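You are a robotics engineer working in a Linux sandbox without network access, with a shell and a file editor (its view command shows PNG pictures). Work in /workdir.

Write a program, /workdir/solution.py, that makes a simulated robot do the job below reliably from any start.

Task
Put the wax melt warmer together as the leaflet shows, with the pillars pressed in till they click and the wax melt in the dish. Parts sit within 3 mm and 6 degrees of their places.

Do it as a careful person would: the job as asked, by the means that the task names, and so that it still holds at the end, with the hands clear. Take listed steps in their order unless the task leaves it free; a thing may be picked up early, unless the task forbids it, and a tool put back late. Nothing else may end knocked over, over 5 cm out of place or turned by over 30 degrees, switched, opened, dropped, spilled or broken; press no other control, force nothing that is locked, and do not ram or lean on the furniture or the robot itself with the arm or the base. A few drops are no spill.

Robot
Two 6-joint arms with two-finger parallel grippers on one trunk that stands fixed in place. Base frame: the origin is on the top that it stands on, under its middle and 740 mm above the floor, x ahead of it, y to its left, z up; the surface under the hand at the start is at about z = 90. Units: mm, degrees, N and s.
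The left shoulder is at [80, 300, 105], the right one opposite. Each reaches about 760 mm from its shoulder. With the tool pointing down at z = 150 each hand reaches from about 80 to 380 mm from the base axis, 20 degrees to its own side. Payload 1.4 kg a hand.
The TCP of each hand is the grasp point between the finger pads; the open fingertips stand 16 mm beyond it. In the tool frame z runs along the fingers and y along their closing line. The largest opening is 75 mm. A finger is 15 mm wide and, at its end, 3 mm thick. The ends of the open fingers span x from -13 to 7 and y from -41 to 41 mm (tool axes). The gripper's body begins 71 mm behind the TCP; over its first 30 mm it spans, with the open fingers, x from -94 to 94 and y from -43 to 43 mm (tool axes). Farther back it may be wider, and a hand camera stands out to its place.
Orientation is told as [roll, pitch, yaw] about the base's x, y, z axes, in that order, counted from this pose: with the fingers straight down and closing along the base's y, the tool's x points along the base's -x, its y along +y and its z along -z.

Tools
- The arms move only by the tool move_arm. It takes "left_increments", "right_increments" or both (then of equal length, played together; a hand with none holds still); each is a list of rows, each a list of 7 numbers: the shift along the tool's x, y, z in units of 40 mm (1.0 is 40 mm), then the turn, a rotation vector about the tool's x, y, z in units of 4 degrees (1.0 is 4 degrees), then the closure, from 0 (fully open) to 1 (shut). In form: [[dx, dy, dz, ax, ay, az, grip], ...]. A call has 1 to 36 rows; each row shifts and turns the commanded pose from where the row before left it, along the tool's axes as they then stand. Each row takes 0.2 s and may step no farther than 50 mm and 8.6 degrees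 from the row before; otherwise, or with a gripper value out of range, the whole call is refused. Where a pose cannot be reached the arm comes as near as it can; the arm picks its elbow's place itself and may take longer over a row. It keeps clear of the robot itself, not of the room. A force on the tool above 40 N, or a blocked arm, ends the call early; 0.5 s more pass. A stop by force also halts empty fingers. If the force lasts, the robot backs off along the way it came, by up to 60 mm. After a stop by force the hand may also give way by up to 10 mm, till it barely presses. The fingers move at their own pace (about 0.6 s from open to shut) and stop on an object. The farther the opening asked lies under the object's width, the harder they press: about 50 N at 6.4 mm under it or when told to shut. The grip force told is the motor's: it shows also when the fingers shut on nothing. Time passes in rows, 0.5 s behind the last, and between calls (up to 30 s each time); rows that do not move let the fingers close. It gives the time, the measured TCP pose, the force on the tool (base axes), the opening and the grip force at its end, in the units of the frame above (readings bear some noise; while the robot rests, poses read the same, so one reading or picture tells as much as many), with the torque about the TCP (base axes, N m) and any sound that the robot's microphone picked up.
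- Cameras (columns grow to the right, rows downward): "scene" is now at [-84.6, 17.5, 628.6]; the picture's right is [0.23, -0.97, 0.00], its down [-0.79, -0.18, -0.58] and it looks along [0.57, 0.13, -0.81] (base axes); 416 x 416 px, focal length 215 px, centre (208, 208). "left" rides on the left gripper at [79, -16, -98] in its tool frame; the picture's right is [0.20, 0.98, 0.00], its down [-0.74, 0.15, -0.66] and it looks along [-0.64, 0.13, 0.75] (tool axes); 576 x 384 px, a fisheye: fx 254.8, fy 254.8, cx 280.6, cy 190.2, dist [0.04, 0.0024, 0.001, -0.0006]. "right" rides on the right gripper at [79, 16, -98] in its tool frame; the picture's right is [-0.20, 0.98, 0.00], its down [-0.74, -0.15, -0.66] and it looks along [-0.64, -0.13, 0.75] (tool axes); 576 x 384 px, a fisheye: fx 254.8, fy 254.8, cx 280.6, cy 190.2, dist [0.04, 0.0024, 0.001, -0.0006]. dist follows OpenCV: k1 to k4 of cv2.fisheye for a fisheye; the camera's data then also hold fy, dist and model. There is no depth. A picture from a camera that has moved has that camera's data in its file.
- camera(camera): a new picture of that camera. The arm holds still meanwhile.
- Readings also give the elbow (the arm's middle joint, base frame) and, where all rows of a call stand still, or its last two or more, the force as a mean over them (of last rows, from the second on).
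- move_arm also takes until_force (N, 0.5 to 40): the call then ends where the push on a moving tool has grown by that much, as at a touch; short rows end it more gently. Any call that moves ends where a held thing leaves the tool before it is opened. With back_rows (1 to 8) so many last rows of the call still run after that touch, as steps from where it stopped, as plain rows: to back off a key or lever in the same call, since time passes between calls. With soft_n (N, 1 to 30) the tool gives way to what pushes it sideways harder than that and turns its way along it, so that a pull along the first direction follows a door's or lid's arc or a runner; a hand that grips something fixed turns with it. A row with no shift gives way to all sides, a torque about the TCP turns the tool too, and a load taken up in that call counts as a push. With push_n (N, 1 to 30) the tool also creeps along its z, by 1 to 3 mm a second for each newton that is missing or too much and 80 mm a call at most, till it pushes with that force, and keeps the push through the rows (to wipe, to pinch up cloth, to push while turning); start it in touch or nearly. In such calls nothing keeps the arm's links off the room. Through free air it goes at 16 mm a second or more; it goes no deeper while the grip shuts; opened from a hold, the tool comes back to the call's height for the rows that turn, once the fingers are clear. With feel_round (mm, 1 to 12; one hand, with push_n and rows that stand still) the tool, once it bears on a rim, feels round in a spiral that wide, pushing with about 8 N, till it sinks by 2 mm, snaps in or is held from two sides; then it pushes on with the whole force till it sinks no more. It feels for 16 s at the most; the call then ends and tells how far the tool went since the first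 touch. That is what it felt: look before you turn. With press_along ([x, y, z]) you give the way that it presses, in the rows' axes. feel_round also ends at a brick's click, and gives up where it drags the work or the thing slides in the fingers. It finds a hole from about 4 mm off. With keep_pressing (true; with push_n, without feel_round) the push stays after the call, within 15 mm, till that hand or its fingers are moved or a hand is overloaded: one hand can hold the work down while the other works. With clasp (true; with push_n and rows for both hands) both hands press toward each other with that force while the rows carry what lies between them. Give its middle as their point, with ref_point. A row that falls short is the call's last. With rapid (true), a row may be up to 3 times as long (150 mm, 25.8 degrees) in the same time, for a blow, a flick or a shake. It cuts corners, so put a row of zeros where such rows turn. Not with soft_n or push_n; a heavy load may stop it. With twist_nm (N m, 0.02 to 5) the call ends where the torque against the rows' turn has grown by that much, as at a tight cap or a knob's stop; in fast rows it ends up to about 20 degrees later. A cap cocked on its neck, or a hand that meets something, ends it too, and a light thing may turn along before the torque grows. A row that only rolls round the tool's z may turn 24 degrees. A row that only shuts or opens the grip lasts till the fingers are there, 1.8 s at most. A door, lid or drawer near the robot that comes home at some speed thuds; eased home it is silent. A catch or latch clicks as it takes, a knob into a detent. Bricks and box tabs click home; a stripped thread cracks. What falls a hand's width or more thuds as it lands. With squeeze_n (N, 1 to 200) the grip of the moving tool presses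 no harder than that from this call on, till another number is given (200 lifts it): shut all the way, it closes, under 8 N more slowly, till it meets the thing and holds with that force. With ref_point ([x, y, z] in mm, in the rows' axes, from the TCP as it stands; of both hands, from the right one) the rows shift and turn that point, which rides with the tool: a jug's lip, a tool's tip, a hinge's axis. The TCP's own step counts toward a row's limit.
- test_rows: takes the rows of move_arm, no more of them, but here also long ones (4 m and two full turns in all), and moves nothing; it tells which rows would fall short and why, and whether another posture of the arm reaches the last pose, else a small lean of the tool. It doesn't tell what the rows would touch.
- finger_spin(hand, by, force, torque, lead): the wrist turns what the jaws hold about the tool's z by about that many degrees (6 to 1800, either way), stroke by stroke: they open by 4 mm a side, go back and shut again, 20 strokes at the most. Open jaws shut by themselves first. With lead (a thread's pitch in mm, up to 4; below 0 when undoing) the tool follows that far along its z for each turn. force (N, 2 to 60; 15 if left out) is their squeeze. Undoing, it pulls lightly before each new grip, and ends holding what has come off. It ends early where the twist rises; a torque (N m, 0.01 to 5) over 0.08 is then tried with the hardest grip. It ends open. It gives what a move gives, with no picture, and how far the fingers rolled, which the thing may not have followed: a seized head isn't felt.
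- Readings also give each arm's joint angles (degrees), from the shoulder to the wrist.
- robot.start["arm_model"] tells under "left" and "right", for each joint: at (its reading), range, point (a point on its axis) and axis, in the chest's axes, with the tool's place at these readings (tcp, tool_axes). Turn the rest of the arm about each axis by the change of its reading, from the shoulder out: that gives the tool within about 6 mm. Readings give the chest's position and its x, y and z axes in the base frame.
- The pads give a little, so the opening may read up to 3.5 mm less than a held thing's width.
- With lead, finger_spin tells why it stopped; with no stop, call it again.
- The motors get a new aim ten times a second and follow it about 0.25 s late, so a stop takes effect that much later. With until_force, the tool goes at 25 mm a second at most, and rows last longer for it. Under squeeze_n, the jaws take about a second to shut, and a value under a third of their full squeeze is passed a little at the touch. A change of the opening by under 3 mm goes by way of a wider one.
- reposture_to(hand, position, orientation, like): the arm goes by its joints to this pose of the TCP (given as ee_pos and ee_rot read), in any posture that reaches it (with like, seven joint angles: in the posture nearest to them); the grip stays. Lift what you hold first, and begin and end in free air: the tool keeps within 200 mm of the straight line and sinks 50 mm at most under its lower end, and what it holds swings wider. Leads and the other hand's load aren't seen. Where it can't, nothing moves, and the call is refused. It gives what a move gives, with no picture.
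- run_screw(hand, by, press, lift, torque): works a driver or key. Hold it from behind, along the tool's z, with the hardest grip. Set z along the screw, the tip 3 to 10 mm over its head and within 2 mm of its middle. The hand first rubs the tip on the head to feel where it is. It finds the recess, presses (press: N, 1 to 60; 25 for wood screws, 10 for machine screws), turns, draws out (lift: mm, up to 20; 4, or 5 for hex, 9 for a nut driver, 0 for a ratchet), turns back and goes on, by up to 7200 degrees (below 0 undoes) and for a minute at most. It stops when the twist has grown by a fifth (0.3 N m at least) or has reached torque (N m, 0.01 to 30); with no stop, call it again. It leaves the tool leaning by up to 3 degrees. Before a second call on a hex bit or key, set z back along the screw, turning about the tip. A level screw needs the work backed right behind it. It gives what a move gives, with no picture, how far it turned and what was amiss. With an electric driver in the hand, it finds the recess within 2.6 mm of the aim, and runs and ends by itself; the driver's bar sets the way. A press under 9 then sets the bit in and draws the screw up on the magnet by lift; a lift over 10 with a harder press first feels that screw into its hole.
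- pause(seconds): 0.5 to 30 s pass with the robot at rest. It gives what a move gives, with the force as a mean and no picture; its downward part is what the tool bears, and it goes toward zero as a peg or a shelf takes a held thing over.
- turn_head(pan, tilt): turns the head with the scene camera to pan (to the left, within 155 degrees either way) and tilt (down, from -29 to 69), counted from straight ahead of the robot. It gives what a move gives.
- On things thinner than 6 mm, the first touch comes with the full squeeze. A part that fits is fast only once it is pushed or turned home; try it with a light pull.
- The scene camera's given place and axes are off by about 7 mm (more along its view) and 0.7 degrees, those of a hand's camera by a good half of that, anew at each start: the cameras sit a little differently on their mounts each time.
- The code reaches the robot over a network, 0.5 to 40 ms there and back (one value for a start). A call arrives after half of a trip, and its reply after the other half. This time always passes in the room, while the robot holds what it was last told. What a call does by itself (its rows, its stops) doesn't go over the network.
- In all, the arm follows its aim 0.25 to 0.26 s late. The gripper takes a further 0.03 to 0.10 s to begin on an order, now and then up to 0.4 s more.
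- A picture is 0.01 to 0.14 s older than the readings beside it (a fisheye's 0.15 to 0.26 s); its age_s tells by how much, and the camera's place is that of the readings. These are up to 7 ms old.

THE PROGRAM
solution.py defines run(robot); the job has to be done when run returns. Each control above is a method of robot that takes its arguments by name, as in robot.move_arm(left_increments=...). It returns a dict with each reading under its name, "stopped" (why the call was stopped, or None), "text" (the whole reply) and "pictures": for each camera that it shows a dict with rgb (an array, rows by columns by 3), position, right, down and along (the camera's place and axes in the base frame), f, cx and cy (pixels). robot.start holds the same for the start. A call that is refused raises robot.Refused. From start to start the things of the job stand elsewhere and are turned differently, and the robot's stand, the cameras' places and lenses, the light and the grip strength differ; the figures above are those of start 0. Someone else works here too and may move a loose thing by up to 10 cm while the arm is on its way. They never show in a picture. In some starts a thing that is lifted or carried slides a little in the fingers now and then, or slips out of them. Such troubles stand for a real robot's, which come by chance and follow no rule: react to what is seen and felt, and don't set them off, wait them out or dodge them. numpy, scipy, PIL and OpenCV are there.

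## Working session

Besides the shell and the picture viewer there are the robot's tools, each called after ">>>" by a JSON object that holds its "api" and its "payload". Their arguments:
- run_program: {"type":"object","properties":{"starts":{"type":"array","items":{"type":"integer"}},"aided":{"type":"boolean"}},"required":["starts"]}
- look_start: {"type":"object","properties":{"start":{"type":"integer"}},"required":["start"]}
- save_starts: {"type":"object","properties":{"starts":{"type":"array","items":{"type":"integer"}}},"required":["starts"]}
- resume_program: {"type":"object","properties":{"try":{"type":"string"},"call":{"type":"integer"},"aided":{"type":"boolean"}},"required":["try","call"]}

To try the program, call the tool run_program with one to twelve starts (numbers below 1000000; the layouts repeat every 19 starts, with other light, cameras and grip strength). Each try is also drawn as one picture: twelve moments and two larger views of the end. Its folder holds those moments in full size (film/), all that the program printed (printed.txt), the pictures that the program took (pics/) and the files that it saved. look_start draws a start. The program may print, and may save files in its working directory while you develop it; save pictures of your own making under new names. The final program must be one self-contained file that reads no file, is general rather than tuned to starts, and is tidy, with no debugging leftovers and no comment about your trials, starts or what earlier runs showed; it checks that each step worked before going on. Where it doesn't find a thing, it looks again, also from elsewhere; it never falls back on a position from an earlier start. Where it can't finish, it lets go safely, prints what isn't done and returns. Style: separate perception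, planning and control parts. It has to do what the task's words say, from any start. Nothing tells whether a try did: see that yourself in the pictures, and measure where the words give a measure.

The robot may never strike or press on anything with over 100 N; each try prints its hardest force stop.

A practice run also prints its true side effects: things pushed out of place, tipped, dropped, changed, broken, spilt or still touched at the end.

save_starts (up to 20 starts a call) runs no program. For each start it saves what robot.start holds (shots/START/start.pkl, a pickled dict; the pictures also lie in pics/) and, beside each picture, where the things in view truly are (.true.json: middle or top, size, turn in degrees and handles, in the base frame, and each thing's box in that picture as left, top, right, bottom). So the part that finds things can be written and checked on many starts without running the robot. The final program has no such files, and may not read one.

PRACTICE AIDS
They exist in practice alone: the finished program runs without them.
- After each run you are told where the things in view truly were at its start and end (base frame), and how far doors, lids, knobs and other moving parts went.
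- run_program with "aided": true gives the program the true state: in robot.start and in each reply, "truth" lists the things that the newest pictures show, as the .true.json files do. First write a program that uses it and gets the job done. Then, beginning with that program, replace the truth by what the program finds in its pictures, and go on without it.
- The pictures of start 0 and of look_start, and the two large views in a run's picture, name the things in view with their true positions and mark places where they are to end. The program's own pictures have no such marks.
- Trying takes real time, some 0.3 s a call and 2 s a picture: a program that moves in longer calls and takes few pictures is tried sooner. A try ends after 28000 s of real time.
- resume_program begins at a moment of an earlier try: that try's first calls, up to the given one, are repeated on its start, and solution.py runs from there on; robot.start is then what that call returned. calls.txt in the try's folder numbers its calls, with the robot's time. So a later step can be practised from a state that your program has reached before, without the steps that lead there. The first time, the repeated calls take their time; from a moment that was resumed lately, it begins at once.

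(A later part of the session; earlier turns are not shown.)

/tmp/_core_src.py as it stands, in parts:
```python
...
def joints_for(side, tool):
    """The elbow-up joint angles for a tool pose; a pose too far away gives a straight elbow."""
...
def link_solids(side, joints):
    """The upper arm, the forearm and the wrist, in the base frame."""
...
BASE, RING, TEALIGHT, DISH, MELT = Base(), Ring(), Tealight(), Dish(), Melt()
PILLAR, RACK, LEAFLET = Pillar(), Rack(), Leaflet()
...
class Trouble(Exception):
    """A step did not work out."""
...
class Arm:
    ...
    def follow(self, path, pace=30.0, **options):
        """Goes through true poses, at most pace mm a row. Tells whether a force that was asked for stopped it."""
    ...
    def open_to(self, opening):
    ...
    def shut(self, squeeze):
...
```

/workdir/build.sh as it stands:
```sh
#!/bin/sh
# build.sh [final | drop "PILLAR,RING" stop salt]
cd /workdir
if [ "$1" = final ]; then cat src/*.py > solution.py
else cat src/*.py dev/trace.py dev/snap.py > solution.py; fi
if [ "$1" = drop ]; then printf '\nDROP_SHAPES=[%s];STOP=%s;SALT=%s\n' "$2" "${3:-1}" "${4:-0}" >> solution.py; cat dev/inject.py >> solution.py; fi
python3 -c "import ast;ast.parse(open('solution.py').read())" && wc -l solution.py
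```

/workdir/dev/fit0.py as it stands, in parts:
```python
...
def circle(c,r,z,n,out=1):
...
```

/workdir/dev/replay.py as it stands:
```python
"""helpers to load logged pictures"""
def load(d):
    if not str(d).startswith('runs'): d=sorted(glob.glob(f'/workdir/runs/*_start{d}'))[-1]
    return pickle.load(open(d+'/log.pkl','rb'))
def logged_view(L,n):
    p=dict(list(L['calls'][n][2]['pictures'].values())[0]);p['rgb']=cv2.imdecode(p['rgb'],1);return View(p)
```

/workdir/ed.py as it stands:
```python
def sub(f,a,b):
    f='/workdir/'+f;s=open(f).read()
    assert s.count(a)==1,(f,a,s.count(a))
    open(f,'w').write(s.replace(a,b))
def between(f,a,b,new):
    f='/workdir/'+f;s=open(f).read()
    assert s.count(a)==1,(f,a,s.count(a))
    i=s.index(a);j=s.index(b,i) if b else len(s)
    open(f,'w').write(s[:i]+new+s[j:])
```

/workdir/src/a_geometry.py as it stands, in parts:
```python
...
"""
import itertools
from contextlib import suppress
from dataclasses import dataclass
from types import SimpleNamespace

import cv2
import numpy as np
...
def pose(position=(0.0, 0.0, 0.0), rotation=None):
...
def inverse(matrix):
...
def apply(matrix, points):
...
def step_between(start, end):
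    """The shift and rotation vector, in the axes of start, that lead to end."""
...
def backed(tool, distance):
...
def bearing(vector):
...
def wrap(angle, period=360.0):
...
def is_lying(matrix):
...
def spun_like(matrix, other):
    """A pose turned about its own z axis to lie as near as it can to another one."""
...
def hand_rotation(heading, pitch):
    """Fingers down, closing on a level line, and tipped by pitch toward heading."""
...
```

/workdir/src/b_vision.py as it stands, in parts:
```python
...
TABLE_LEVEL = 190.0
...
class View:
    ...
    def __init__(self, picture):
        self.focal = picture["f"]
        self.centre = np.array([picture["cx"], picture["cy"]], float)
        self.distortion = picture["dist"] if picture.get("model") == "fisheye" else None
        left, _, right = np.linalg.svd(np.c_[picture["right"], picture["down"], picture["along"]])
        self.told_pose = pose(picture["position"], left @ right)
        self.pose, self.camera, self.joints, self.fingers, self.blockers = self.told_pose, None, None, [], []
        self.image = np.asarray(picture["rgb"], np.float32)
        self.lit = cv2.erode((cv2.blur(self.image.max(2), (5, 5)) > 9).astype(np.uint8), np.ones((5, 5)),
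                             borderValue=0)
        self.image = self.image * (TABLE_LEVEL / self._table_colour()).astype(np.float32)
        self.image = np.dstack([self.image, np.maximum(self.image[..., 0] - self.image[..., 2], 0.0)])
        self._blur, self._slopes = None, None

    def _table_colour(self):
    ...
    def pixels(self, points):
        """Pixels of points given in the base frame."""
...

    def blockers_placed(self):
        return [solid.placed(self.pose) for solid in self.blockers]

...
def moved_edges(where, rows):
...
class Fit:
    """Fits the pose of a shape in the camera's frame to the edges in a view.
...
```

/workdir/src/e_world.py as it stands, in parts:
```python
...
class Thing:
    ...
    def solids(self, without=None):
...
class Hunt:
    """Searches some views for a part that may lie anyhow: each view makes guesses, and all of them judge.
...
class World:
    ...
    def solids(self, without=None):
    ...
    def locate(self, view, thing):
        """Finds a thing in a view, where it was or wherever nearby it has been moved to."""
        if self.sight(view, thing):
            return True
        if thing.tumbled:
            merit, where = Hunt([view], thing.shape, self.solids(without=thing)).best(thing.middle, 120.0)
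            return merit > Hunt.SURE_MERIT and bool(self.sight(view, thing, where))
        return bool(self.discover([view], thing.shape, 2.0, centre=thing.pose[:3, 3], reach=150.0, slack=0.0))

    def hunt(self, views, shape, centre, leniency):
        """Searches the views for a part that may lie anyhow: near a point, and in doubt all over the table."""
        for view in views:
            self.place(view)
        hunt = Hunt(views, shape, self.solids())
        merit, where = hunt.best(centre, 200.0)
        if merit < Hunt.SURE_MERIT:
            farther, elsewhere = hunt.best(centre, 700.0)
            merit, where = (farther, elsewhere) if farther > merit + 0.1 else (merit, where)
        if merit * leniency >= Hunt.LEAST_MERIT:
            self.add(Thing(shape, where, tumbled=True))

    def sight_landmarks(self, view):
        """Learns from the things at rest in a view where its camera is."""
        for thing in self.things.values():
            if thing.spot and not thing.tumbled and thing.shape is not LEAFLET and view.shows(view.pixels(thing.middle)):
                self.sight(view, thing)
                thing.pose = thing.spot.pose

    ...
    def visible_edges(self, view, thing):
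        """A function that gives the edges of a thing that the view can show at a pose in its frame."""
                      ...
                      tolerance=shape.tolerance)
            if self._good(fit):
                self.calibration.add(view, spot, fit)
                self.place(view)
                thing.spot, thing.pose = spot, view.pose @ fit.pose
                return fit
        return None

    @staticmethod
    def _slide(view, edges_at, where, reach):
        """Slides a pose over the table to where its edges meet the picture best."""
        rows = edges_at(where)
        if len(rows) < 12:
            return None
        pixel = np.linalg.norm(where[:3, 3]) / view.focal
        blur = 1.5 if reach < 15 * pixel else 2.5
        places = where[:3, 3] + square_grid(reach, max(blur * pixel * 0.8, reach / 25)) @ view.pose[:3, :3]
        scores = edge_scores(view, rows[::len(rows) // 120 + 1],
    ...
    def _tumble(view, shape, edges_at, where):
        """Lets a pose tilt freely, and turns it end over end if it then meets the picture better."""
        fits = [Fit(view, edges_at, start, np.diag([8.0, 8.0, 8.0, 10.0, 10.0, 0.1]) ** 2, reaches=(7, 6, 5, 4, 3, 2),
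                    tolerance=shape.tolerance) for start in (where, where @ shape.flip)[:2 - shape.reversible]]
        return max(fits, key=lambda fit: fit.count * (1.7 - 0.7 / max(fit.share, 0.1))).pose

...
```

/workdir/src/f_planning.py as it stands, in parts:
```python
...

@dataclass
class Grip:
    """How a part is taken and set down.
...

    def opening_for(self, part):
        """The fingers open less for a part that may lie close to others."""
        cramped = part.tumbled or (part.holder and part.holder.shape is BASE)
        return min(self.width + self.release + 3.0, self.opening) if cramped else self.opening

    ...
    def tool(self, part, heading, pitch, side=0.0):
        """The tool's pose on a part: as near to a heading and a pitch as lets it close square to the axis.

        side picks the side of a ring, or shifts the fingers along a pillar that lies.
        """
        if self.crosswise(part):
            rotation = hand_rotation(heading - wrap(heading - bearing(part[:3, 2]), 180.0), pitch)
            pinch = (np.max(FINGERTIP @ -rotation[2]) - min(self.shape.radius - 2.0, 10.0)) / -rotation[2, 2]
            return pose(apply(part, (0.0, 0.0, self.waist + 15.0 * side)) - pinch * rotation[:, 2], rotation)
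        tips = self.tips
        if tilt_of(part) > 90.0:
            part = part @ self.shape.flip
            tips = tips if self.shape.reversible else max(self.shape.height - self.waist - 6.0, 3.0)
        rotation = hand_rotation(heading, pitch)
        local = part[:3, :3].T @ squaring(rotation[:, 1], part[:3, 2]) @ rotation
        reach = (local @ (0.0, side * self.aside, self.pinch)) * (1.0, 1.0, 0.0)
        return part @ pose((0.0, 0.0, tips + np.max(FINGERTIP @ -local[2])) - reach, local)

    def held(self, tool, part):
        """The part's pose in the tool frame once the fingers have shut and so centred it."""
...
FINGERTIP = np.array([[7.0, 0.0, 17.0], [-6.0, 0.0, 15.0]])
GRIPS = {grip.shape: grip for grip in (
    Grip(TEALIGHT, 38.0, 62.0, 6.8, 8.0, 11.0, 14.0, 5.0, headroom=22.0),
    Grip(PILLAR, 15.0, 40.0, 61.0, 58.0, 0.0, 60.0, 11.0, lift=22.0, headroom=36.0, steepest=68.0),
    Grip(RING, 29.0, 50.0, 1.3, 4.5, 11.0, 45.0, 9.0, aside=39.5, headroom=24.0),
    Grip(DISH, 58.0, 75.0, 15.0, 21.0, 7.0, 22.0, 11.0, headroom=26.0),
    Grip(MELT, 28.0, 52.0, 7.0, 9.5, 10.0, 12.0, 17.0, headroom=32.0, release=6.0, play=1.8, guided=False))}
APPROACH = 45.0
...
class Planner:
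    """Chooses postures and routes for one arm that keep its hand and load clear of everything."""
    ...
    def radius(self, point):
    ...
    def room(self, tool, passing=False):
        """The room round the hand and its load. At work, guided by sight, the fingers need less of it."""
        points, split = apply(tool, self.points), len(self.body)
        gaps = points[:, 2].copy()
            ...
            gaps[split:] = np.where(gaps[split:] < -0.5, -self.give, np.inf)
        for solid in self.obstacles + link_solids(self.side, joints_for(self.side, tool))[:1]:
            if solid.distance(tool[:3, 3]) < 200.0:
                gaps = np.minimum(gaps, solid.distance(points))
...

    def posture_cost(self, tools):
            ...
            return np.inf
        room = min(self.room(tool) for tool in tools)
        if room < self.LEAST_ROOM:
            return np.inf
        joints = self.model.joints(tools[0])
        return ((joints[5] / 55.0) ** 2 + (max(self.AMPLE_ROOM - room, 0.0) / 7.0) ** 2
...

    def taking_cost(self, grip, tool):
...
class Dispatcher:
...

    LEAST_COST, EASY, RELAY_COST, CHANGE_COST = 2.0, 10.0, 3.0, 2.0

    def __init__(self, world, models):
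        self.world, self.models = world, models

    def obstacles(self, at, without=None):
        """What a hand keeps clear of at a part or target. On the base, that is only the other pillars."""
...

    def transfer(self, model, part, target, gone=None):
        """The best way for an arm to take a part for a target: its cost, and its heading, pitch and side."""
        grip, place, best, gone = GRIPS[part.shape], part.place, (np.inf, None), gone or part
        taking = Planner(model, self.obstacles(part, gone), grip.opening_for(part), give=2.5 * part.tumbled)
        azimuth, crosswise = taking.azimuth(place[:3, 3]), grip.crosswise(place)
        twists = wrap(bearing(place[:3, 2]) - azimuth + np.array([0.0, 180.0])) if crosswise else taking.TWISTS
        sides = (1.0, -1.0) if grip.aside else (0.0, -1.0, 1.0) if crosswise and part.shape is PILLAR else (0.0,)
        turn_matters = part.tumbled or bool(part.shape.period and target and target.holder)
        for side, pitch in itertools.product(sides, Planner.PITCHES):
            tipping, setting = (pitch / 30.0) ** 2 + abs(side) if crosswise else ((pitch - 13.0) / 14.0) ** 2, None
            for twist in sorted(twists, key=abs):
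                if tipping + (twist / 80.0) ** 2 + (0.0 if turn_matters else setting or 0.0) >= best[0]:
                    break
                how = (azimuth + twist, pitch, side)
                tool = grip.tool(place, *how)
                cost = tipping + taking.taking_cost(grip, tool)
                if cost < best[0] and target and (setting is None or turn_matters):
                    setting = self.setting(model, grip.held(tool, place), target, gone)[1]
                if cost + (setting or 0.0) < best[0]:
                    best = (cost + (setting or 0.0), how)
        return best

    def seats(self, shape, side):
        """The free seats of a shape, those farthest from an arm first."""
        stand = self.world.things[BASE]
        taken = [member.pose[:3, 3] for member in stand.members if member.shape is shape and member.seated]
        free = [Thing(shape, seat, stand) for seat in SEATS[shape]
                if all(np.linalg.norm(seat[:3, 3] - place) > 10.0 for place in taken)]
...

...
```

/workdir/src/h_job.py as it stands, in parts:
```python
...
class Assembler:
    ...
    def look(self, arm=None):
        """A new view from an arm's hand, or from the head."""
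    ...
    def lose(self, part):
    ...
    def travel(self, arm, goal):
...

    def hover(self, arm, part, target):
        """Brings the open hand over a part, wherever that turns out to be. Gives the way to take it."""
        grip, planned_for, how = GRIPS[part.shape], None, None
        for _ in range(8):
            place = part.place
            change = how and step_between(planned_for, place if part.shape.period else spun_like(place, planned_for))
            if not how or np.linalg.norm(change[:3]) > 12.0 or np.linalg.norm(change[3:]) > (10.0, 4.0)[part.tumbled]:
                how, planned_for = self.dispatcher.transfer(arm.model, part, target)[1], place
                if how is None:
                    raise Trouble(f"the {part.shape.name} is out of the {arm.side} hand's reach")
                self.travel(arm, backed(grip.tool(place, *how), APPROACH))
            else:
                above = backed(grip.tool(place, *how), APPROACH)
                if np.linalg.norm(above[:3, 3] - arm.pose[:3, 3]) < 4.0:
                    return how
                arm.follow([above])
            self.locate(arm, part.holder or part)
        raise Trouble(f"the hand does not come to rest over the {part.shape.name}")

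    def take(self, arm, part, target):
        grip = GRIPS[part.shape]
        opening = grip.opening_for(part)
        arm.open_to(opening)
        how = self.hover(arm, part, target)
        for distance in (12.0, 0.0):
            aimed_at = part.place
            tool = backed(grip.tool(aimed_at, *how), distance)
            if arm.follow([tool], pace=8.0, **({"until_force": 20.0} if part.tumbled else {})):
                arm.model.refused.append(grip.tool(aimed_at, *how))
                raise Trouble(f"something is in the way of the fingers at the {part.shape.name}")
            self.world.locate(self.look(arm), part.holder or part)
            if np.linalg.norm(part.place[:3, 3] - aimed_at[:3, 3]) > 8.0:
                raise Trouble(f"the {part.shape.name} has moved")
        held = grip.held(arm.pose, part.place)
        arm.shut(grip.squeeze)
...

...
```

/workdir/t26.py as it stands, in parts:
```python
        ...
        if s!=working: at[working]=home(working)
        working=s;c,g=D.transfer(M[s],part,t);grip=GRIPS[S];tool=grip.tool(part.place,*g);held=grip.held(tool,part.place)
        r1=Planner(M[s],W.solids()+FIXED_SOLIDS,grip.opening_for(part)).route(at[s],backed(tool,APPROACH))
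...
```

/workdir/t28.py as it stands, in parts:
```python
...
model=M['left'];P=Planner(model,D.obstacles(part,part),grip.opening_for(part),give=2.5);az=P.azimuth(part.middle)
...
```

```bash
cd /workdir; grep -E "tealight|TROUBLE" runs/021_start220/dev.txt | grep -v guess | sed -n 18,75p | cut -c1-150; echo; grep -E "tealight|TROUBLE" runs/021_start217/dev.txt | sed -n '/HUNT/,$p' | head -40 | cut -c1-150
```

```text
!! TROUBLE the tealight is not where it was
    TRUTH {'name': 'tealight', 'centre': [301.0, 131.0, 8.0], 'size': [38.0, 38.0, 16.0], 'yaw': -122.0, 'tilt': 0, 'foot_top_z': [0.0, 16.0]}
== hunt tealight  
    HUNT tealight reach 200.0 at [307. 131.   0.]: 0.75 mid [307.6 129.7   7.6] axis [0. 0. 1.]
== fit_part tealight
== take left tealight tealight
    sight #74 tealight ok  sh 0.76 n 37 sur 1.9 mid [307.9 129.3   6.9] axis [-0.  0. -1.]
!! TROUBLE the tealight is out of the left hand's reach
== fit_part tealight
== take right tealight tealight
    sight #107 tealight ok  sh 0.93 n 76 sur 1.4 mid [305.5 129.6   8.2] axis [-0. -0.  1.]
    sight #110 tealight ok  sh 0.94 n 77 sur 1.6 mid [306.4 128.    8.1] axis [-0. -0.  1.]
    sight #113 tealight ok  sh 0.96 n 79 sur 0.6 mid [305.6 128.3   7.7] axis [-0.  0.  1.]
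    sight #116 tealight ok  sh 0.69 n 33 sur 0.4 mid [305.2 129.2   8.1] axis [-0. -0. -1.]
!! TROUBLE the tealight has moved
== fit_part tealight
== take right tealight tealight
    sight #149 tealight ok  sh 0.91 n 75 sur 0.5 mid [305.9 129.4   7.8] axis [-0.  0.  1.]
    sight #152 tealight ok  sh 0.93 n 76 sur 1.5 mid [307.7 127.9   8.1] axis [-0. -0.  1.]
    sight #155 tealight ok  sh 0.98 n 80 sur 0.8 mid [305.8 128.5   7.9] axis [0. 0. 1.]
    sight #158 tealight ok  sh 0.78 n 63 sur 0.9 mid [306.1 128.3   8.1] axis [0. 0. 1.]
    held tealight  ok  sh 0.84 n 68 sur 0.9 [ 0.2  -0.2  -0.01  0.05 -0.13  0.1 ]
    TRUTH {'name': 'tealight', 'centre': [301.0, 130.0, 22.0], 'size': [38.0, 38.0, 16.0], 'yaw': -122.0, 'tilt': 0, 'foot_top_z': [14.0, 30.0]}
== lay_down right tealight
    held tealight  ok  sh 0.94 n 76 sur 1.4 [-0.17 -0.24  0.41  0.01  0.48  0.17]
    TRUTH {'name': 'tealight', 'centre': [252.0, -275.0, 42.0], 'size': [38.0, 38.0, 16.0], 'yaw': -140.0, 'tilt': 78, 'foot_top_z': [17.0, 67.0]}
!! TROUBLE the place of the tealight is out of the right hand's reach
    TRUTH {'name': 'tealight', 'centre': [239.0, -349.0, 168.0], 'size': [38.0, 38.0, 16.0], 'yaw': 144.0, 'tilt': 34, 'foot_top_z': [148.0, 188.0]}
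    held tealight  ok  sh 0.80 n 65 sur 1.3 [-0.07 -0.25  0.41 -0.03  0.03  0.21]
    TRUTH {'name': 'tealight', 'centre': [270.0, -153.0, 168.0], 'size': [38.0, 38.0, 16.0], 'yaw': -166.0, 'tilt': 34, 'foot_top_z': [148.0, 188.0]}
    held tealight  ok  sh 0.83 n 67 sur 1.4 [ 0.1  -0.28  0.02 -0.18  0.08  0.38]
    TRUTH {'name': 'tealight', 'centre': [316.0, -322.0, 167.0], 'size': [38.0, 38.0, 16.0], 'yaw': 154.0, 'tilt': 34, 'foot_top_z': [147.0, 187.0]}
== fit_part tealight
== put right tealight
INJECT tealight 7 24 [ 250.46 -243.02  152.9 ]
!! TROUBLE the tealight slipped out of the fingers
    TRUTH {'name': 'tealight', 'centre': [168.0, -232.0, 8.0], 'size': [38.0, 38.0, 16.0], 'yaw': 177.0, 'tilt': 0, 'foot_top_z': [0.0, 16.0]}
== hunt tealight  
    HUNT tealight reach 200.0 at [ 250. -243.    0.]: 0.73 mid [ 170.6 -233.9    7.9] axis [0. 0. 1.]
== fit_part tealight
== take right tealight tealight
    sight #239 tealight ok  sh 0.88 n 63 sur 0.2 mid [ 170.8 -233.3    8.1] axis [-0. -0.  1.]
    sight #242 tealight ok  sh 0.77 n 62 sur 1.3 mid [ 170.4 -232.9    8.5] axis [-0.  0.  1.]
    sight #245 tealight ok  sh 0.80 n 66 sur 1.9 mid [ 170.1 -232.9    8.9] axis [-0.  0.  1.]
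    held tealight  ok  sh 0.93 n 75 sur 2.2 [ 0.51 -0.32 -0.27  0.57 -0.87  0.03]
    TRUTH {'name': 'tealight', 'centre': [168.0, -231.0, 23.0], 'size': [38.0, 38.0, 16.0], 'yaw': 177.0, 'tilt': 0, 'foot_top_z': [15.0, 31.0]}
== put right tealight
    held tealight  ok  sh 0.88 n 72 sur 1.3 [ 0.41 -0.15 -0.35  0.31 -0.4   0.02]
    TRUTH {'name': 'tealight', 'centre': [149.0, -40.0, 49.0], 'size': [38.0, 38.0, 16.0], 'yaw': -98.0, 'tilt': 1, 'foot_top_z': [40.0, 57.0]}
    held tealight  ok  sh 0.94 n 77 sur 1.6 [ 0.39 -0.21 -0.48  0.43  0.    0.03]
    TRUTH {'name': 'tealight', 'centre': [146.0, -37.0, 35.0], 'size': [38.0, 38.0, 16.0], 'yaw': -98.0, 'tilt': 1, 'foot_top_z': [27.0, 43.0]}
    held tealight  ok  sh 0.94 n 77 sur 1.6 [ 0.43 -0.17 -0.6   0.4  -0.02  0.03]
    TRUTH {'name': 'tealight', 'centre': [147.0, -37.0, 34.0], 'size': [38.0, 38.0, 16.0], 'yaw': -98.0, 'tilt': 1, 'foot_top_z': [26.0, 43.0]}
    held tealight  ok  sh 0.90 n 56 sur 1.6 [-0.05 -0.27  0.07  0.39 -0.83  0.02]
    TRUTH {'name': 'tealight', 'centre': [147.0, -38.0, 27.0], 'size': [38.0, 38.0, 16.0], 'yaw': -98.0, 'tilt': 1, 'foot_top_z': [19.0, 35.0]}
    TRUTH {'name': 'tealight', 'centre': [146.0, -38.0, 25.0], 'size': [38.0, 38.0, 16.0], 'yaw': -98.0, 'tilt': 0, 'foot_top_z': [17.0, 33.0]}
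    member tealight ok  sh 0.77 n 49 sur 1.2 [ 0.3   0.49  0.35 -0.19  0.11 -0.  ]

    HUNT tealight reach 200.0 at [261. 254.   0.]: 0.80 mid [260.3 253.    8.2] axis [0. 0. 1.]
== fit_part tealight
== take left tealight tealight
    sight #91 tealight ok  sh 0.90 n 73 sur 0.5 mid [261.5 251.3   7.8] axis [0. 0. 1.]
    sight #94 tealight ok  sh 0.77 n 62 sur 0.6 mid [261.4 251.6   8.2] axis [-0.  0.  1.]
    sight #97 tealight ok  sh 0.87 n 41 sur 0.3 mid [262.2 251.1   8. ] axis [-0.  0. -1.]
!! TROUBLE the tealight has moved
== fit_part tealight
== take left tealight tealight
    sight #129 tealight ok  sh 0.94 n 44 sur 0.5 mid [262.1 251.5   8. ] axis [ 0.  0. -1.]
    sight #132 tealight ok  sh 0.88 n 42 sur 1.0 mid [261.7 251.2   8.3] axis [ 0. -0. -1.]
    sight #135 tealight ok  sh 0.88 n 42 sur 1.4 mid [261.8 251.6   8.4] axis [-0. -0. -1.]
    held tealight  ok  sh 0.96 n 46 sur 2.3 [ 0.1   0.41 -0.53 -0.57 -0.41  0.25]
    TRUTH {'name': 'tealight', 'centre': [263.0, 249.0, 25.0], 'size': [38.0, 38.0, 16.0], 'yaw': -39.0, 'tilt': 0, 'foot_top_z': [17.0, 33.0]}
== lay_down left tealight
    held tealight  ok  sh 0.91 n 43 sur 2.8 [-0.42  0.49 -0.69 -0.48  0.96  0.09]
    TRUTH {'name': 'tealight', 'centre': [327.0, 104.0, 42.0], 'size': [38.0, 38.0, 16.0], 'yaw': -102.0, 'tilt': 78, 'foot_top_z': [16.0, 67.0]}
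    TRUTH {'name': 'tealight', 'centre': [325.0, 102.0, 19.0], 'size': [38.0, 38.0, 16.0], 'yaw': -70.0, 'tilt': 90, 'foot_top_z': [-3.0, 41.0]}
    sight #149 tealight ok  sh 0.89 n 42 sur 0.1 mid [322.4  97.7   3.9] axis [-0.94 -0.33  0.04]
== fit_part tealight
== lose tealight
!! TROUBLE the tealight or its place is out of reach
== hunt tealight  
    HUNT tealight reach 200.0 at [322.  98.   0.]: 0.46 mid [190.   33.   14.6] axis [ 0.21  0.4  -0.89]
== fit_part tealight
== take right tealight tealight
    sight #192 tealight ok  sh 0.64 n 25 sur 1.0 mid [180.2  14.8  24.6] axis [ 0.71  0.63 -0.32]
    sight #195 tealight ok  sh 0.66 n 25 sur 3.2 mid [177.3  16.7  22. ] axis [ 0.67  0.67 -0.31]
    sight #198 tealight ok  sh 0.74 n 23 sur 0.8 mid [172.4  14.8  19.3] axis [0.59 0.81 0.  ]
    sight #201 tealight ok  sh 0.55 n 16 sur 4.1 mid [172.6  11.2  18.4] axis [ 0.57  0.82 -0.  ]
== lose tealight
!! TROUBLE the fingers missed the tealight
== hunt tealight  
    HUNT tealight reach 200.0 at [173.  11.   0.]: 0.51 mid [186.6  24.6   6.5] axis [-0.   -0.02 -1.  ]
== fit_part tealight
== lose tealight
!! TROUBLE the tealight or its place is out of reach
== hunt tealight  
    HUNT tealight reach 200.0 at [187.  25.   0.]: 0.53 mid [187.9  25.    6.1] axis [ 0.01 -0.   -1.  ]
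== fit_part tealight
```

```bash
cd /workdir; rm -f v/sv.png; python3 sv.py 220 32,74,116,158 290 165 170 170 4; cp v/sv.png v/a.png; python3 sv.py 217 94,97,146,149 290 165 170 170 4; python3 -c "
import cv2,numpy as np
a=cv2.imread('v/a.png');b=cv2.imread('v/sv.png');cv2.imwrite('v/sv.png',cv2.resize(np.hstack([a,b]),None,fx=.6,fy=.6,interpolation=cv2.INTER_AREA))"
```

```text
(1360, 1360, 3)Traceback (most recent call last):
  File "/workdir/sv.py", line 12, in <module>
    pics=L['calls'][n][2]['pictures'];p=list(pics.values())[0]
                                        ~~~~~~~~~~~~~~~~~~~^^^
IndexError: list index out of range
```

View /workdir/v/sv.png

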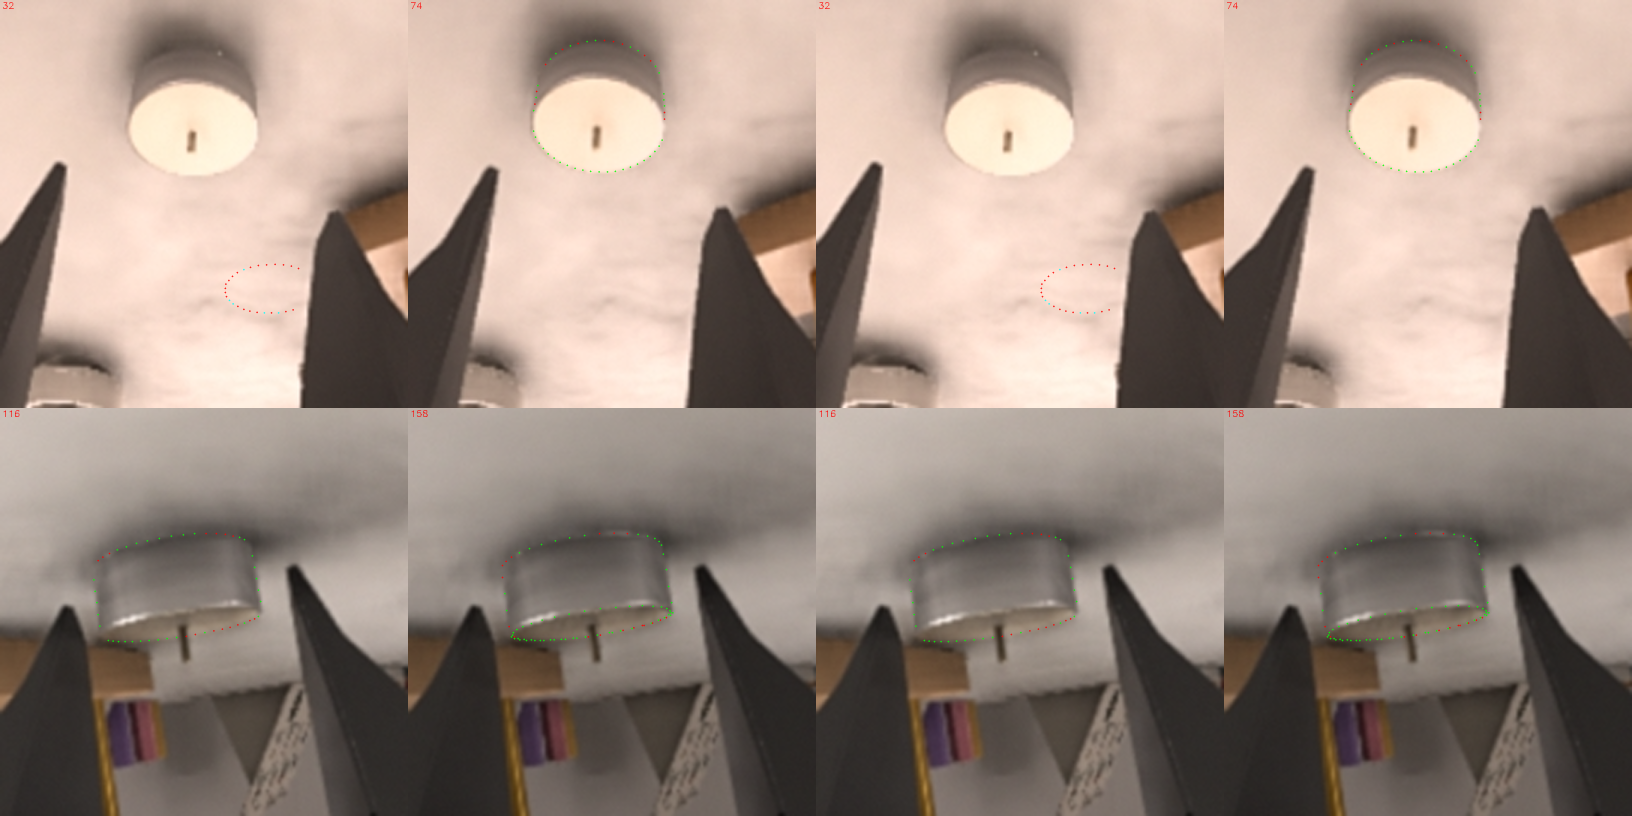

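```bash
cd /workdir; export OMP_NUM_THREADS=1; python3 - <<'EOF'
import sys;sys.path.insert(0,'dev')
from state import *
L=load('220');p=list(L['calls'][32][2]['pictures'].values())[0];im=cv2.imdecode(p['rgb'],1)
print(im[120:160:5,275]);v=logged_view(L,32);print(v.image[120:160:5,275]);print(np.bincount(im[...,0].ravel())[235:])
EOF
(for s in tealight dish; do timeout 280 python3 t26.py $s 0 7; done > v/a.txt 2>&1 & for s in melt ring; do timeout 280 python3 t26.py $s 1 7; done > v/b.txt 2>&1; wait); cat v/a.txt v/b.txt
```

```text
[[255 234 206]
 [253 236 208]
 [255 241 213]
 [255 241 214]
 [255 240 213]
 [255 239 213]
 [255 238 215]
 [251 221 207]]
[[218.6  228.58 217.59   1.01]
 [216.89 230.54 219.71   0.  ]
 [218.6  235.42 224.99   0.  ]
 [218.6  235.42 226.05   0.  ]
 [218.6  234.44 224.99   0.  ]
 [218.6  233.47 224.99   0.  ]
 [218.6  232.49 227.1    0.  ]
 [215.17 215.88 218.65   0.  ]]
[1315 1465 1695 1991 2232 2362 2339 2197 2241 2467 2696 2020 1452 1125  865  653  559  516  615 1160 3765]
L16 k0 p[428. 212.] r378 tw-18 tilt180 gap36 | l9 p40>38 RELAY t90 | l5 p-27>39 RELAY t0 | l1 p15>15 182s
L16 k5 p[359.  15.] r413 tw45 tilt90 gap64 | l3 p5>5 RELAY t90 | l5 p-20>46 RELAY t0 | l1 p15>15 125s
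L15 k5 p[146. 112.] r207 tw-100 tilt90 gap52 | r7 p30>42 RELAY t0 | r1 p15>15 96s
L16 k5 p[321.  12.] r388 tw-65 tilt90 gap70 | r5 p40>38 RELAY t0 | l1 p15>15 56s
L8 k6 p[634. 274.] r575 tw155 tilt90 gap12 | l8 p45>45 0s
L5 k6 p[352. 313.] r292 tw-2 tilt0 gap19 | l9 p40>40 1s
L15 k6 p[391. 299.] r331 tw145 tilt90 gap79 | l7 p45>45 0s
L17 k6 p[175. 156.] r185 tw51 tilt0 gap58 | l2 p15>15 2s
L3 k6 p[484.  57.] r489 tw0 tilt90 gap40 | NONE 0s
L11 k6 p[193. 114.] r229 tw-122 tilt90 gap80 | l8 p45>45 1s
L18 k6 p[259. 355.] r206 tw-15 tilt0 gap116 | l1 p10>10 1s
L8 k4 p[215. -17.] r353 tw-144 tilt180 gap89 | l2 p15>15 3s
L5 k4 p[287. 120.] r289 tw-176 tilt180 gap4 | l1 p15>15 2s
L2 k4 p[176. 143.] r195 tw54 tilt0 gap26 | l1 p10>10 2s
L14 k4 p[342. 107.] r342 tw34 tilt0 gap28 | l2 p20>20 2s
L1 k4 p[219. 188.] r194 tw-141 tilt180 gap62 | l1 p10>10 1s
L9 k4 p[261. 289.] r202 tw72 tilt180 gap35 | l1 p10>10 1s
L14 k4 p[338. 140.] r321 tw17 tilt180 gap15 | l2 p20>20 2s
```

```bash
cd /workdir; cat > /tmp/e.py <<'EOF'
exec(open('/workdir/ed.py').read())
sub('src/b_vision.py','''        self.image = self.image * (TABLE_LEVEL / self._table_colour()).astype(np.float32)
''','''        clipped = np.clip((self.image - 244.0) / 8.0, 0.0, 1.0)
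        self.image = self.image * (TABLE_LEVEL / self._table_colour()).astype(np.float32)
        self.image += clipped * (self.image.max(2, keepdims=True) - self.image)
''')
sub('src/b_vision.py','''    def blockers_placed(self):''','''    def without(self, points):
        """A copy that does not show what lies at these points of the base frame."""
        view = copy.copy(self)
        view.lit = self.lit.copy()
        for pixel in np.clip(self.pixels(points), -9, 9999).round().astype(int):
            cv2.circle(view.lit, tuple(map(int, pixel)), 3, 0, -1)
        return view

    def blockers_placed(self):''')
sub('src/a_geometry.py','import itertools\n','import copy\nimport itertools\n')
sub('src/e_world.py','''            merit, where = Hunt([view], thing.shape, self.solids(without=thing)).best(thing.middle, 120.0)
''','''            hunt = Hunt([self.unexplained(view, thing)], thing.shape, self.solids(without=thing))
            merit, where = hunt.best(thing.middle, 120.0)
''')
sub('src/e_world.py','''        for view in views:
            self.place(view)
        hunt = Hunt(views, shape, self.solids())
''','''        hunt = Hunt([self.unexplained(view) for view in views], shape, self.solids())
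''')
sub('src/e_world.py','''    def sight_landmarks(self''','''    def unexplained(self, view, sought=None):
        """A view without the edges of the things whose places are known."""
        self.place(view)
        edges = [moved_edges(thing.pose, self.visible_edges(view, thing)(inverse(view.pose) @ thing.pose))
                 for thing in self.things.values() if thing is not sought]
        return view.without(np.vstack([np.zeros((0, 14))] + edges)[:, :3])

    def sight_landmarks(self''')
between('src/e_world.py','''        """Lets a pose tilt freely''','''    @staticmethod
    def _spin''','''        """Lets a pose tilt freely. A pillar, whose ends are alike from afar, is also tried end over end."""
        fits = [Fit(view, edges_at, start, np.diag([8.0, 8.0, 8.0, 10.0, 10.0, 0.1]) ** 2, reaches=(7, 6, 5, 4, 3, 2),
                    tolerance=shape.tolerance) for start in (where, where @ shape.flip)[:1 + (shape is PILLAR)]]
        return max(fits, key=lambda fit: fit.count * (1.7 - 0.7 / max(fit.share, 0.1)) + 3.0 * (fit is fits[0])).pose

''')
between('src/f_planning.py','    def opening_for(self','        tips = self.tips\n','''    def opening_for(self, part, skew=0.0):
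        """The fingers open less for a part that may lie close to others."""
        cramped = part.tumbled or (part.holder and part.holder.shape is BASE)
        return min(self.width + self.release + 3.0, self.opening) + 0.6 * abs(skew) if cramped else self.opening

    def crosswise(self, part):
        return is_lying(part) and not self.aside

    def tool(self, part, way):
        """The tool's pose on a part: as near to a way of taking it as lets it close square to the axis."""
        heading, pitch, side, skew = way
        if self.crosswise(part):
            rotation = hand_rotation(heading - wrap(heading - bearing(part[:3, 2]), 180.0) + skew, pitch)
            pinch = (np.max(FINGERTIP @ -rotation[2]) - min(self.shape.radius - 2.0, 10.0)) / -rotation[2, 2]
            return pose(apply(part, (0.0, 0.0, self.waist + 15.0 * side)) - pinch * rotation[:, 2], rotation)
''')
sub('src/f_planning.py','''@dataclass
class Grip:''','''class Way(NamedTuple):
    """A way of taking a part.

    side picks the side of a ring, or shifts the fingers along a pillar that lies. Such a pillar may also
    be met at a skew, and then swings into line as the fingers shut.
    """

    heading: float
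    pitch: float
    side: float
    skew: float


@dataclass
class Grip:''')
sub('src/a_geometry.py','from types import SimpleNamespace\n','from types import SimpleNamespace\nfrom typing import NamedTuple\n')
between('src/f_planning.py','    def transfer(self','    def seats(self','''    def transfer(self, model, part, target, gone=None):
        """The cost at which an arm takes a part for a target, and the best way to do that."""
        grip, place, best, gone = GRIPS[part.shape], part.place, (np.inf, None), gone or part
        crosswise, variants = grip.crosswise(place), ((1.0, 0.0), (-1.0, 0.0)) if grip.aside else ((0.0, 0.0),)
        if crosswise and part.shape is PILLAR:
            variants = self.PILLAR_VARIANTS[:None if part is gone else 3]
        turn_matters = part.tumbled or bool(part.shape.period and target and target.holder)
        for side, skew in variants:
            taking = Planner(model, self.obstacles(part, gone), grip.opening_for(part, skew), give=2.5 * part.tumbled)
            azimuth = taking.azimuth(place[:3, 3])
            twists = wrap(bearing(place[:3, 2]) - azimuth + np.array([0.0, 180.0])) if crosswise else taking.TWISTS
            for pitch in Planner.PITCHES:
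                least = (pitch / 30.0) ** 2 + abs(side) + abs(skew) / 7.0 if crosswise else ((pitch - 13.0) / 14.0) ** 2
                setting = None
                for twist in sorted(twists, key=abs):
                    if least + ((twist + skew) / 80.0) ** 2 + (0.0 if turn_matters else setting or 0.0) >= best[0]:
                        break
                    way = Way(azimuth + twist, pitch, side, skew)
                    tool = grip.tool(place, way)
                    cost = least + taking.taking_cost(grip, tool)
                    if cost < best[0] and target and (setting is None or turn_matters):
                        setting = self.setting(model, grip.held(tool, place), target, gone)[1]
                    if cost + (setting or 0.0) < best[0]:
                        best = (cost + (setting or 0.0), way)
        return best

''')
sub('src/f_planning.py','''    LEAST_COST, EASY, RELAY_COST, CHANGE_COST = 2.0, 10.0, 3.0, 2.0
''','''    LEAST_COST, EASY, RELAY_COST, CHANGE_COST = 2.0, 10.0, 3.0, 2.0
    PILLAR_VARIANTS = [(side, skew) for skew in (0.0, -22.0, 22.0, -42.0, 42.0) for side in (0.0, -1.0, 1.0, -2.4, 1.6)]
''')
between('src/h_job.py','    def hover(self','        held = grip.held','''    def hover(self, arm, part, target):
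        """Brings the open hand over a part, wherever that turns out to be. Gives the way to take it."""
        grip, planned_for, way = GRIPS[part.shape], None, None
        for _ in range(8):
            place = part.place
            change = way and step_between(planned_for, place if part.shape.period else spun_like(place, planned_for))
            if not way or np.linalg.norm(change[:3]) > 12.0 or np.linalg.norm(change[3:]) > (10.0, 4.0)[part.tumbled]:
                way, planned_for = self.dispatcher.transfer(arm.model, part, target)[1], place
                if way is None:
                    raise Trouble(f"the {part.shape.name} is out of the {arm.side} hand's reach")
                arm.open_to(grip.opening_for(part, way.skew))
                self.travel(arm, backed(grip.tool(place, way), APPROACH))
            else:
                above = backed(grip.tool(place, way), APPROACH)
                if np.linalg.norm(above[:3, 3] - arm.pose[:3, 3]) < 4.0:
                    return way
                arm.follow([above])
            self.locate(arm, part.holder or part)
        raise Trouble(f"the hand does not come to rest over the {part.shape.name}")

    def take(self, arm, part, target):
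        grip, way = GRIPS[part.shape], self.hover(arm, part, target)
        for distance in (12.0, 0.0):
            aimed_at, tool = part.middle, grip.tool(part.place, way)
            if arm.follow([backed(tool, distance)], pace=8.0, **({"until_force": 20.0} if part.tumbled else {})):
                arm.model.refused.append(tool)
                raise Trouble(f"something is in the way of the fingers at the {part.shape.name}")
            self.world.locate(self.look(arm), part.holder or part)
            if np.linalg.norm(part.middle - aimed_at) > 8.0:
                raise Trouble(f"the {part.shape.name} has moved")
''')
sub('src/h_job.py','''            arm.open_to(opening)
            self.lose(part)''','''            arm.open_to(grip.opening_for(part))
            self.lose(part)''')
for f in ('t23.py','t26.py'): sub(f,'grip.tool(part.place,*g)','grip.tool(part.place,g)')
EOF
python3 /tmp/e.py; sed -i 's/^model=M.*/import time;t=time.time();mv=D.next_move(PILLAR,"left");print(mv[0],mv[2].middle,mv[2].pose[:3,2],D.transfer(M[mv[0]],mv[1],mv[2]),time.time()-t);raise SystemExit\n&/' t28.py; export OMP_NUM_THREADS=1; python3 t28.py
```

```text
[261.47 340.52   7.22] [-1.   -0.05  0.  ] [337.75 258.8    0.03] [array([337.8 , 258.63,  17.03]), array([373.35, 233.96,  11.01]), array([341.47, 302.04,  11.03])]
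left [298.48 240.39  60.05] [0. 0. 1.] (np.float64(11.885507236323896), Way(heading=np.float64(3.122305512312174), pitch=35.0, side=0.0, skew=-42.0)) 84.02706980705261
```

```bash
cd /workdir; export OMP_NUM_THREADS=1; python3 -m cProfile -s cumtime t28.py 2>&1 | head -40 | cut -c1-150
```

```text
[261.47 340.52   7.22] [-1.   -0.05  0.  ] [337.75 258.8    0.03] [array([337.8 , 258.63,  17.03]), array([373.35, 233.96,  11.01]), array([341.47, 30
left [298.48 240.39  60.05] [0. 0. 1.] (np.float64(11.885507236323896), Way(heading=np.float64(3.122305512312174), pitch=35.0, side=0.0, skew=-42.0)) 
         79276209 function calls (79133518 primitive calls) in 117.662 seconds

   Ordered by: cumulative time

   ncalls  tottime  percall  cumtime  percall filename:lineno(function)
    383/1    0.005    0.000  117.750  117.750 {built-in method builtins.exec}
        1    0.000    0.000  117.750  117.750 t28.py:1(<module>)
       55    0.410    0.007  117.098    2.129 _core_src.py:1732(transfer)
        1    0.001    0.001  114.608  114.608 _core_src.py:1797(next_move)
    62729    0.277    0.000   97.398    0.002 _core_src.py:1565(posture_cost)
    33334    0.110    0.000   81.575    0.002 _core_src.py:1577(taking_cost)
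147530/83522    0.102    0.000   80.358    0.001 {built-in method builtins.min}
    85344    0.102    0.000   80.280    0.001 _core_src.py:1569(<genexpr>)
    64008    2.590    0.000   80.177    0.001 _core_src.py:1554(room)
    64008    1.937    0.000   44.256    0.001 _core_src.py:264(link_solids)
     3218    0.046    0.000   29.474    0.009 _core_src.py:1726(setting)
  1567394    8.934    0.000   26.179    0.000 _core_src.py:147(distance)
     3086    0.537    0.000   23.257    0.008 _core_src.py:1598(best_laying)
  2866652   18.191    0.000   18.191    0.000 {method 'reduce' of 'numpy.ufunc' objects}
  1567394    0.729    0.000   17.246    0.000 {method 'max' of 'numpy.ndarray' objects}
     3116    0.108    0.000   17.202    0.006 _core_src.py:1585(_best)
  1567394    0.487    0.000   16.517    0.000 _methods.py:41(_amax)
    62773    0.063    0.000   15.586    0.000 {built-in method builtins.all}
   169567    0.121    0.000   15.554    0.000 _core_src.py:1567(<genexpr>)
   106838    0.744    0.000   15.434    0.000 _core_src.py:1550(reaches)
   112181    0.604    0.000   14.654    0.000 _core_src.py:890(joints)
   666649    8.474    0.000   12.515    0.000 _index_tricks_impl.py:344(__getitem__)
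   176189    6.612    0.000   11.176    0.000 _core_src.py:228(joints_for)
   201216    1.093    0.000   10.981    0.000 _core_src.py:133(box)
   195992    3.415    0.000   10.935    0.000 numeric.py:1556(cross)
    64008    3.415    0.000    7.179    0.000 _core_src.py:208(arm_chain)
   587976    1.865    0.000    6.815    0.000 numeric.py:1482(moveaxis)
  2252815    4.224    0.000    5.813    0.000 _twodim_base_impl.py:176(eye)
   873186    3.452    0.000    5.767    0.000 _linalg.py:2623(norm)
   480553    2.077    0.000    5.685    0.000 _core_src.py:128(__init__)
   671997    3.448    0.000    5.145    0.000 _core_src.py:31(turn)
    28945    0.064    0.000    4.563    0.000 _core_src.py:621(lowest)
  1114378    1.627    0.000    4.515    0.000 _core_src.py:23(pose)
```

```bash
cd /workdir; cat > /tmp/e.py <<'EOF'
exec(open('/workdir/ed.py').read())
sub('src/f_planning.py','''        for solid in self.obstacles + link_solids(self.side, joints_for(self.side, tool))[:1]:
''','''        folded = self.radius(tool[:3, 3]) < 250.0
        for solid in self.obstacles + (link_solids(self.side, joints_for(self.side, tool))[:1] if folded else []):
''')
sub('src/f_planning.py','''        room = min(self.room(tool) for tool in tools)
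        if room < self.LEAST_ROOM:
            return np.inf
''','''        room = np.inf
        for tool in tools:
            room = min(room, self.room(tool))
            if room < self.LEAST_ROOM:
                return np.inf
''')
EOF
python3 /tmp/e.py; export OMP_NUM_THREADS=1; python3 t28.py; ./build.sh drop RING,DISH,MELT 1 0
```

```text
[261.47 340.52   7.22] [-1.   -0.05  0.  ] [337.75 258.8    0.03] [array([337.8 , 258.63,  17.03]), array([373.35, 233.96,  11.01]), array([341.47, 302.04,  11.03])]
left [298.48 240.39  60.05] [0. 0. 1.] (np.float64(11.885507236323896), Way(heading=np.float64(3.122305512312174), pitch=35.0, side=0.0, skew=-42.0)) 55.122175455093384
2466 solution.py
```

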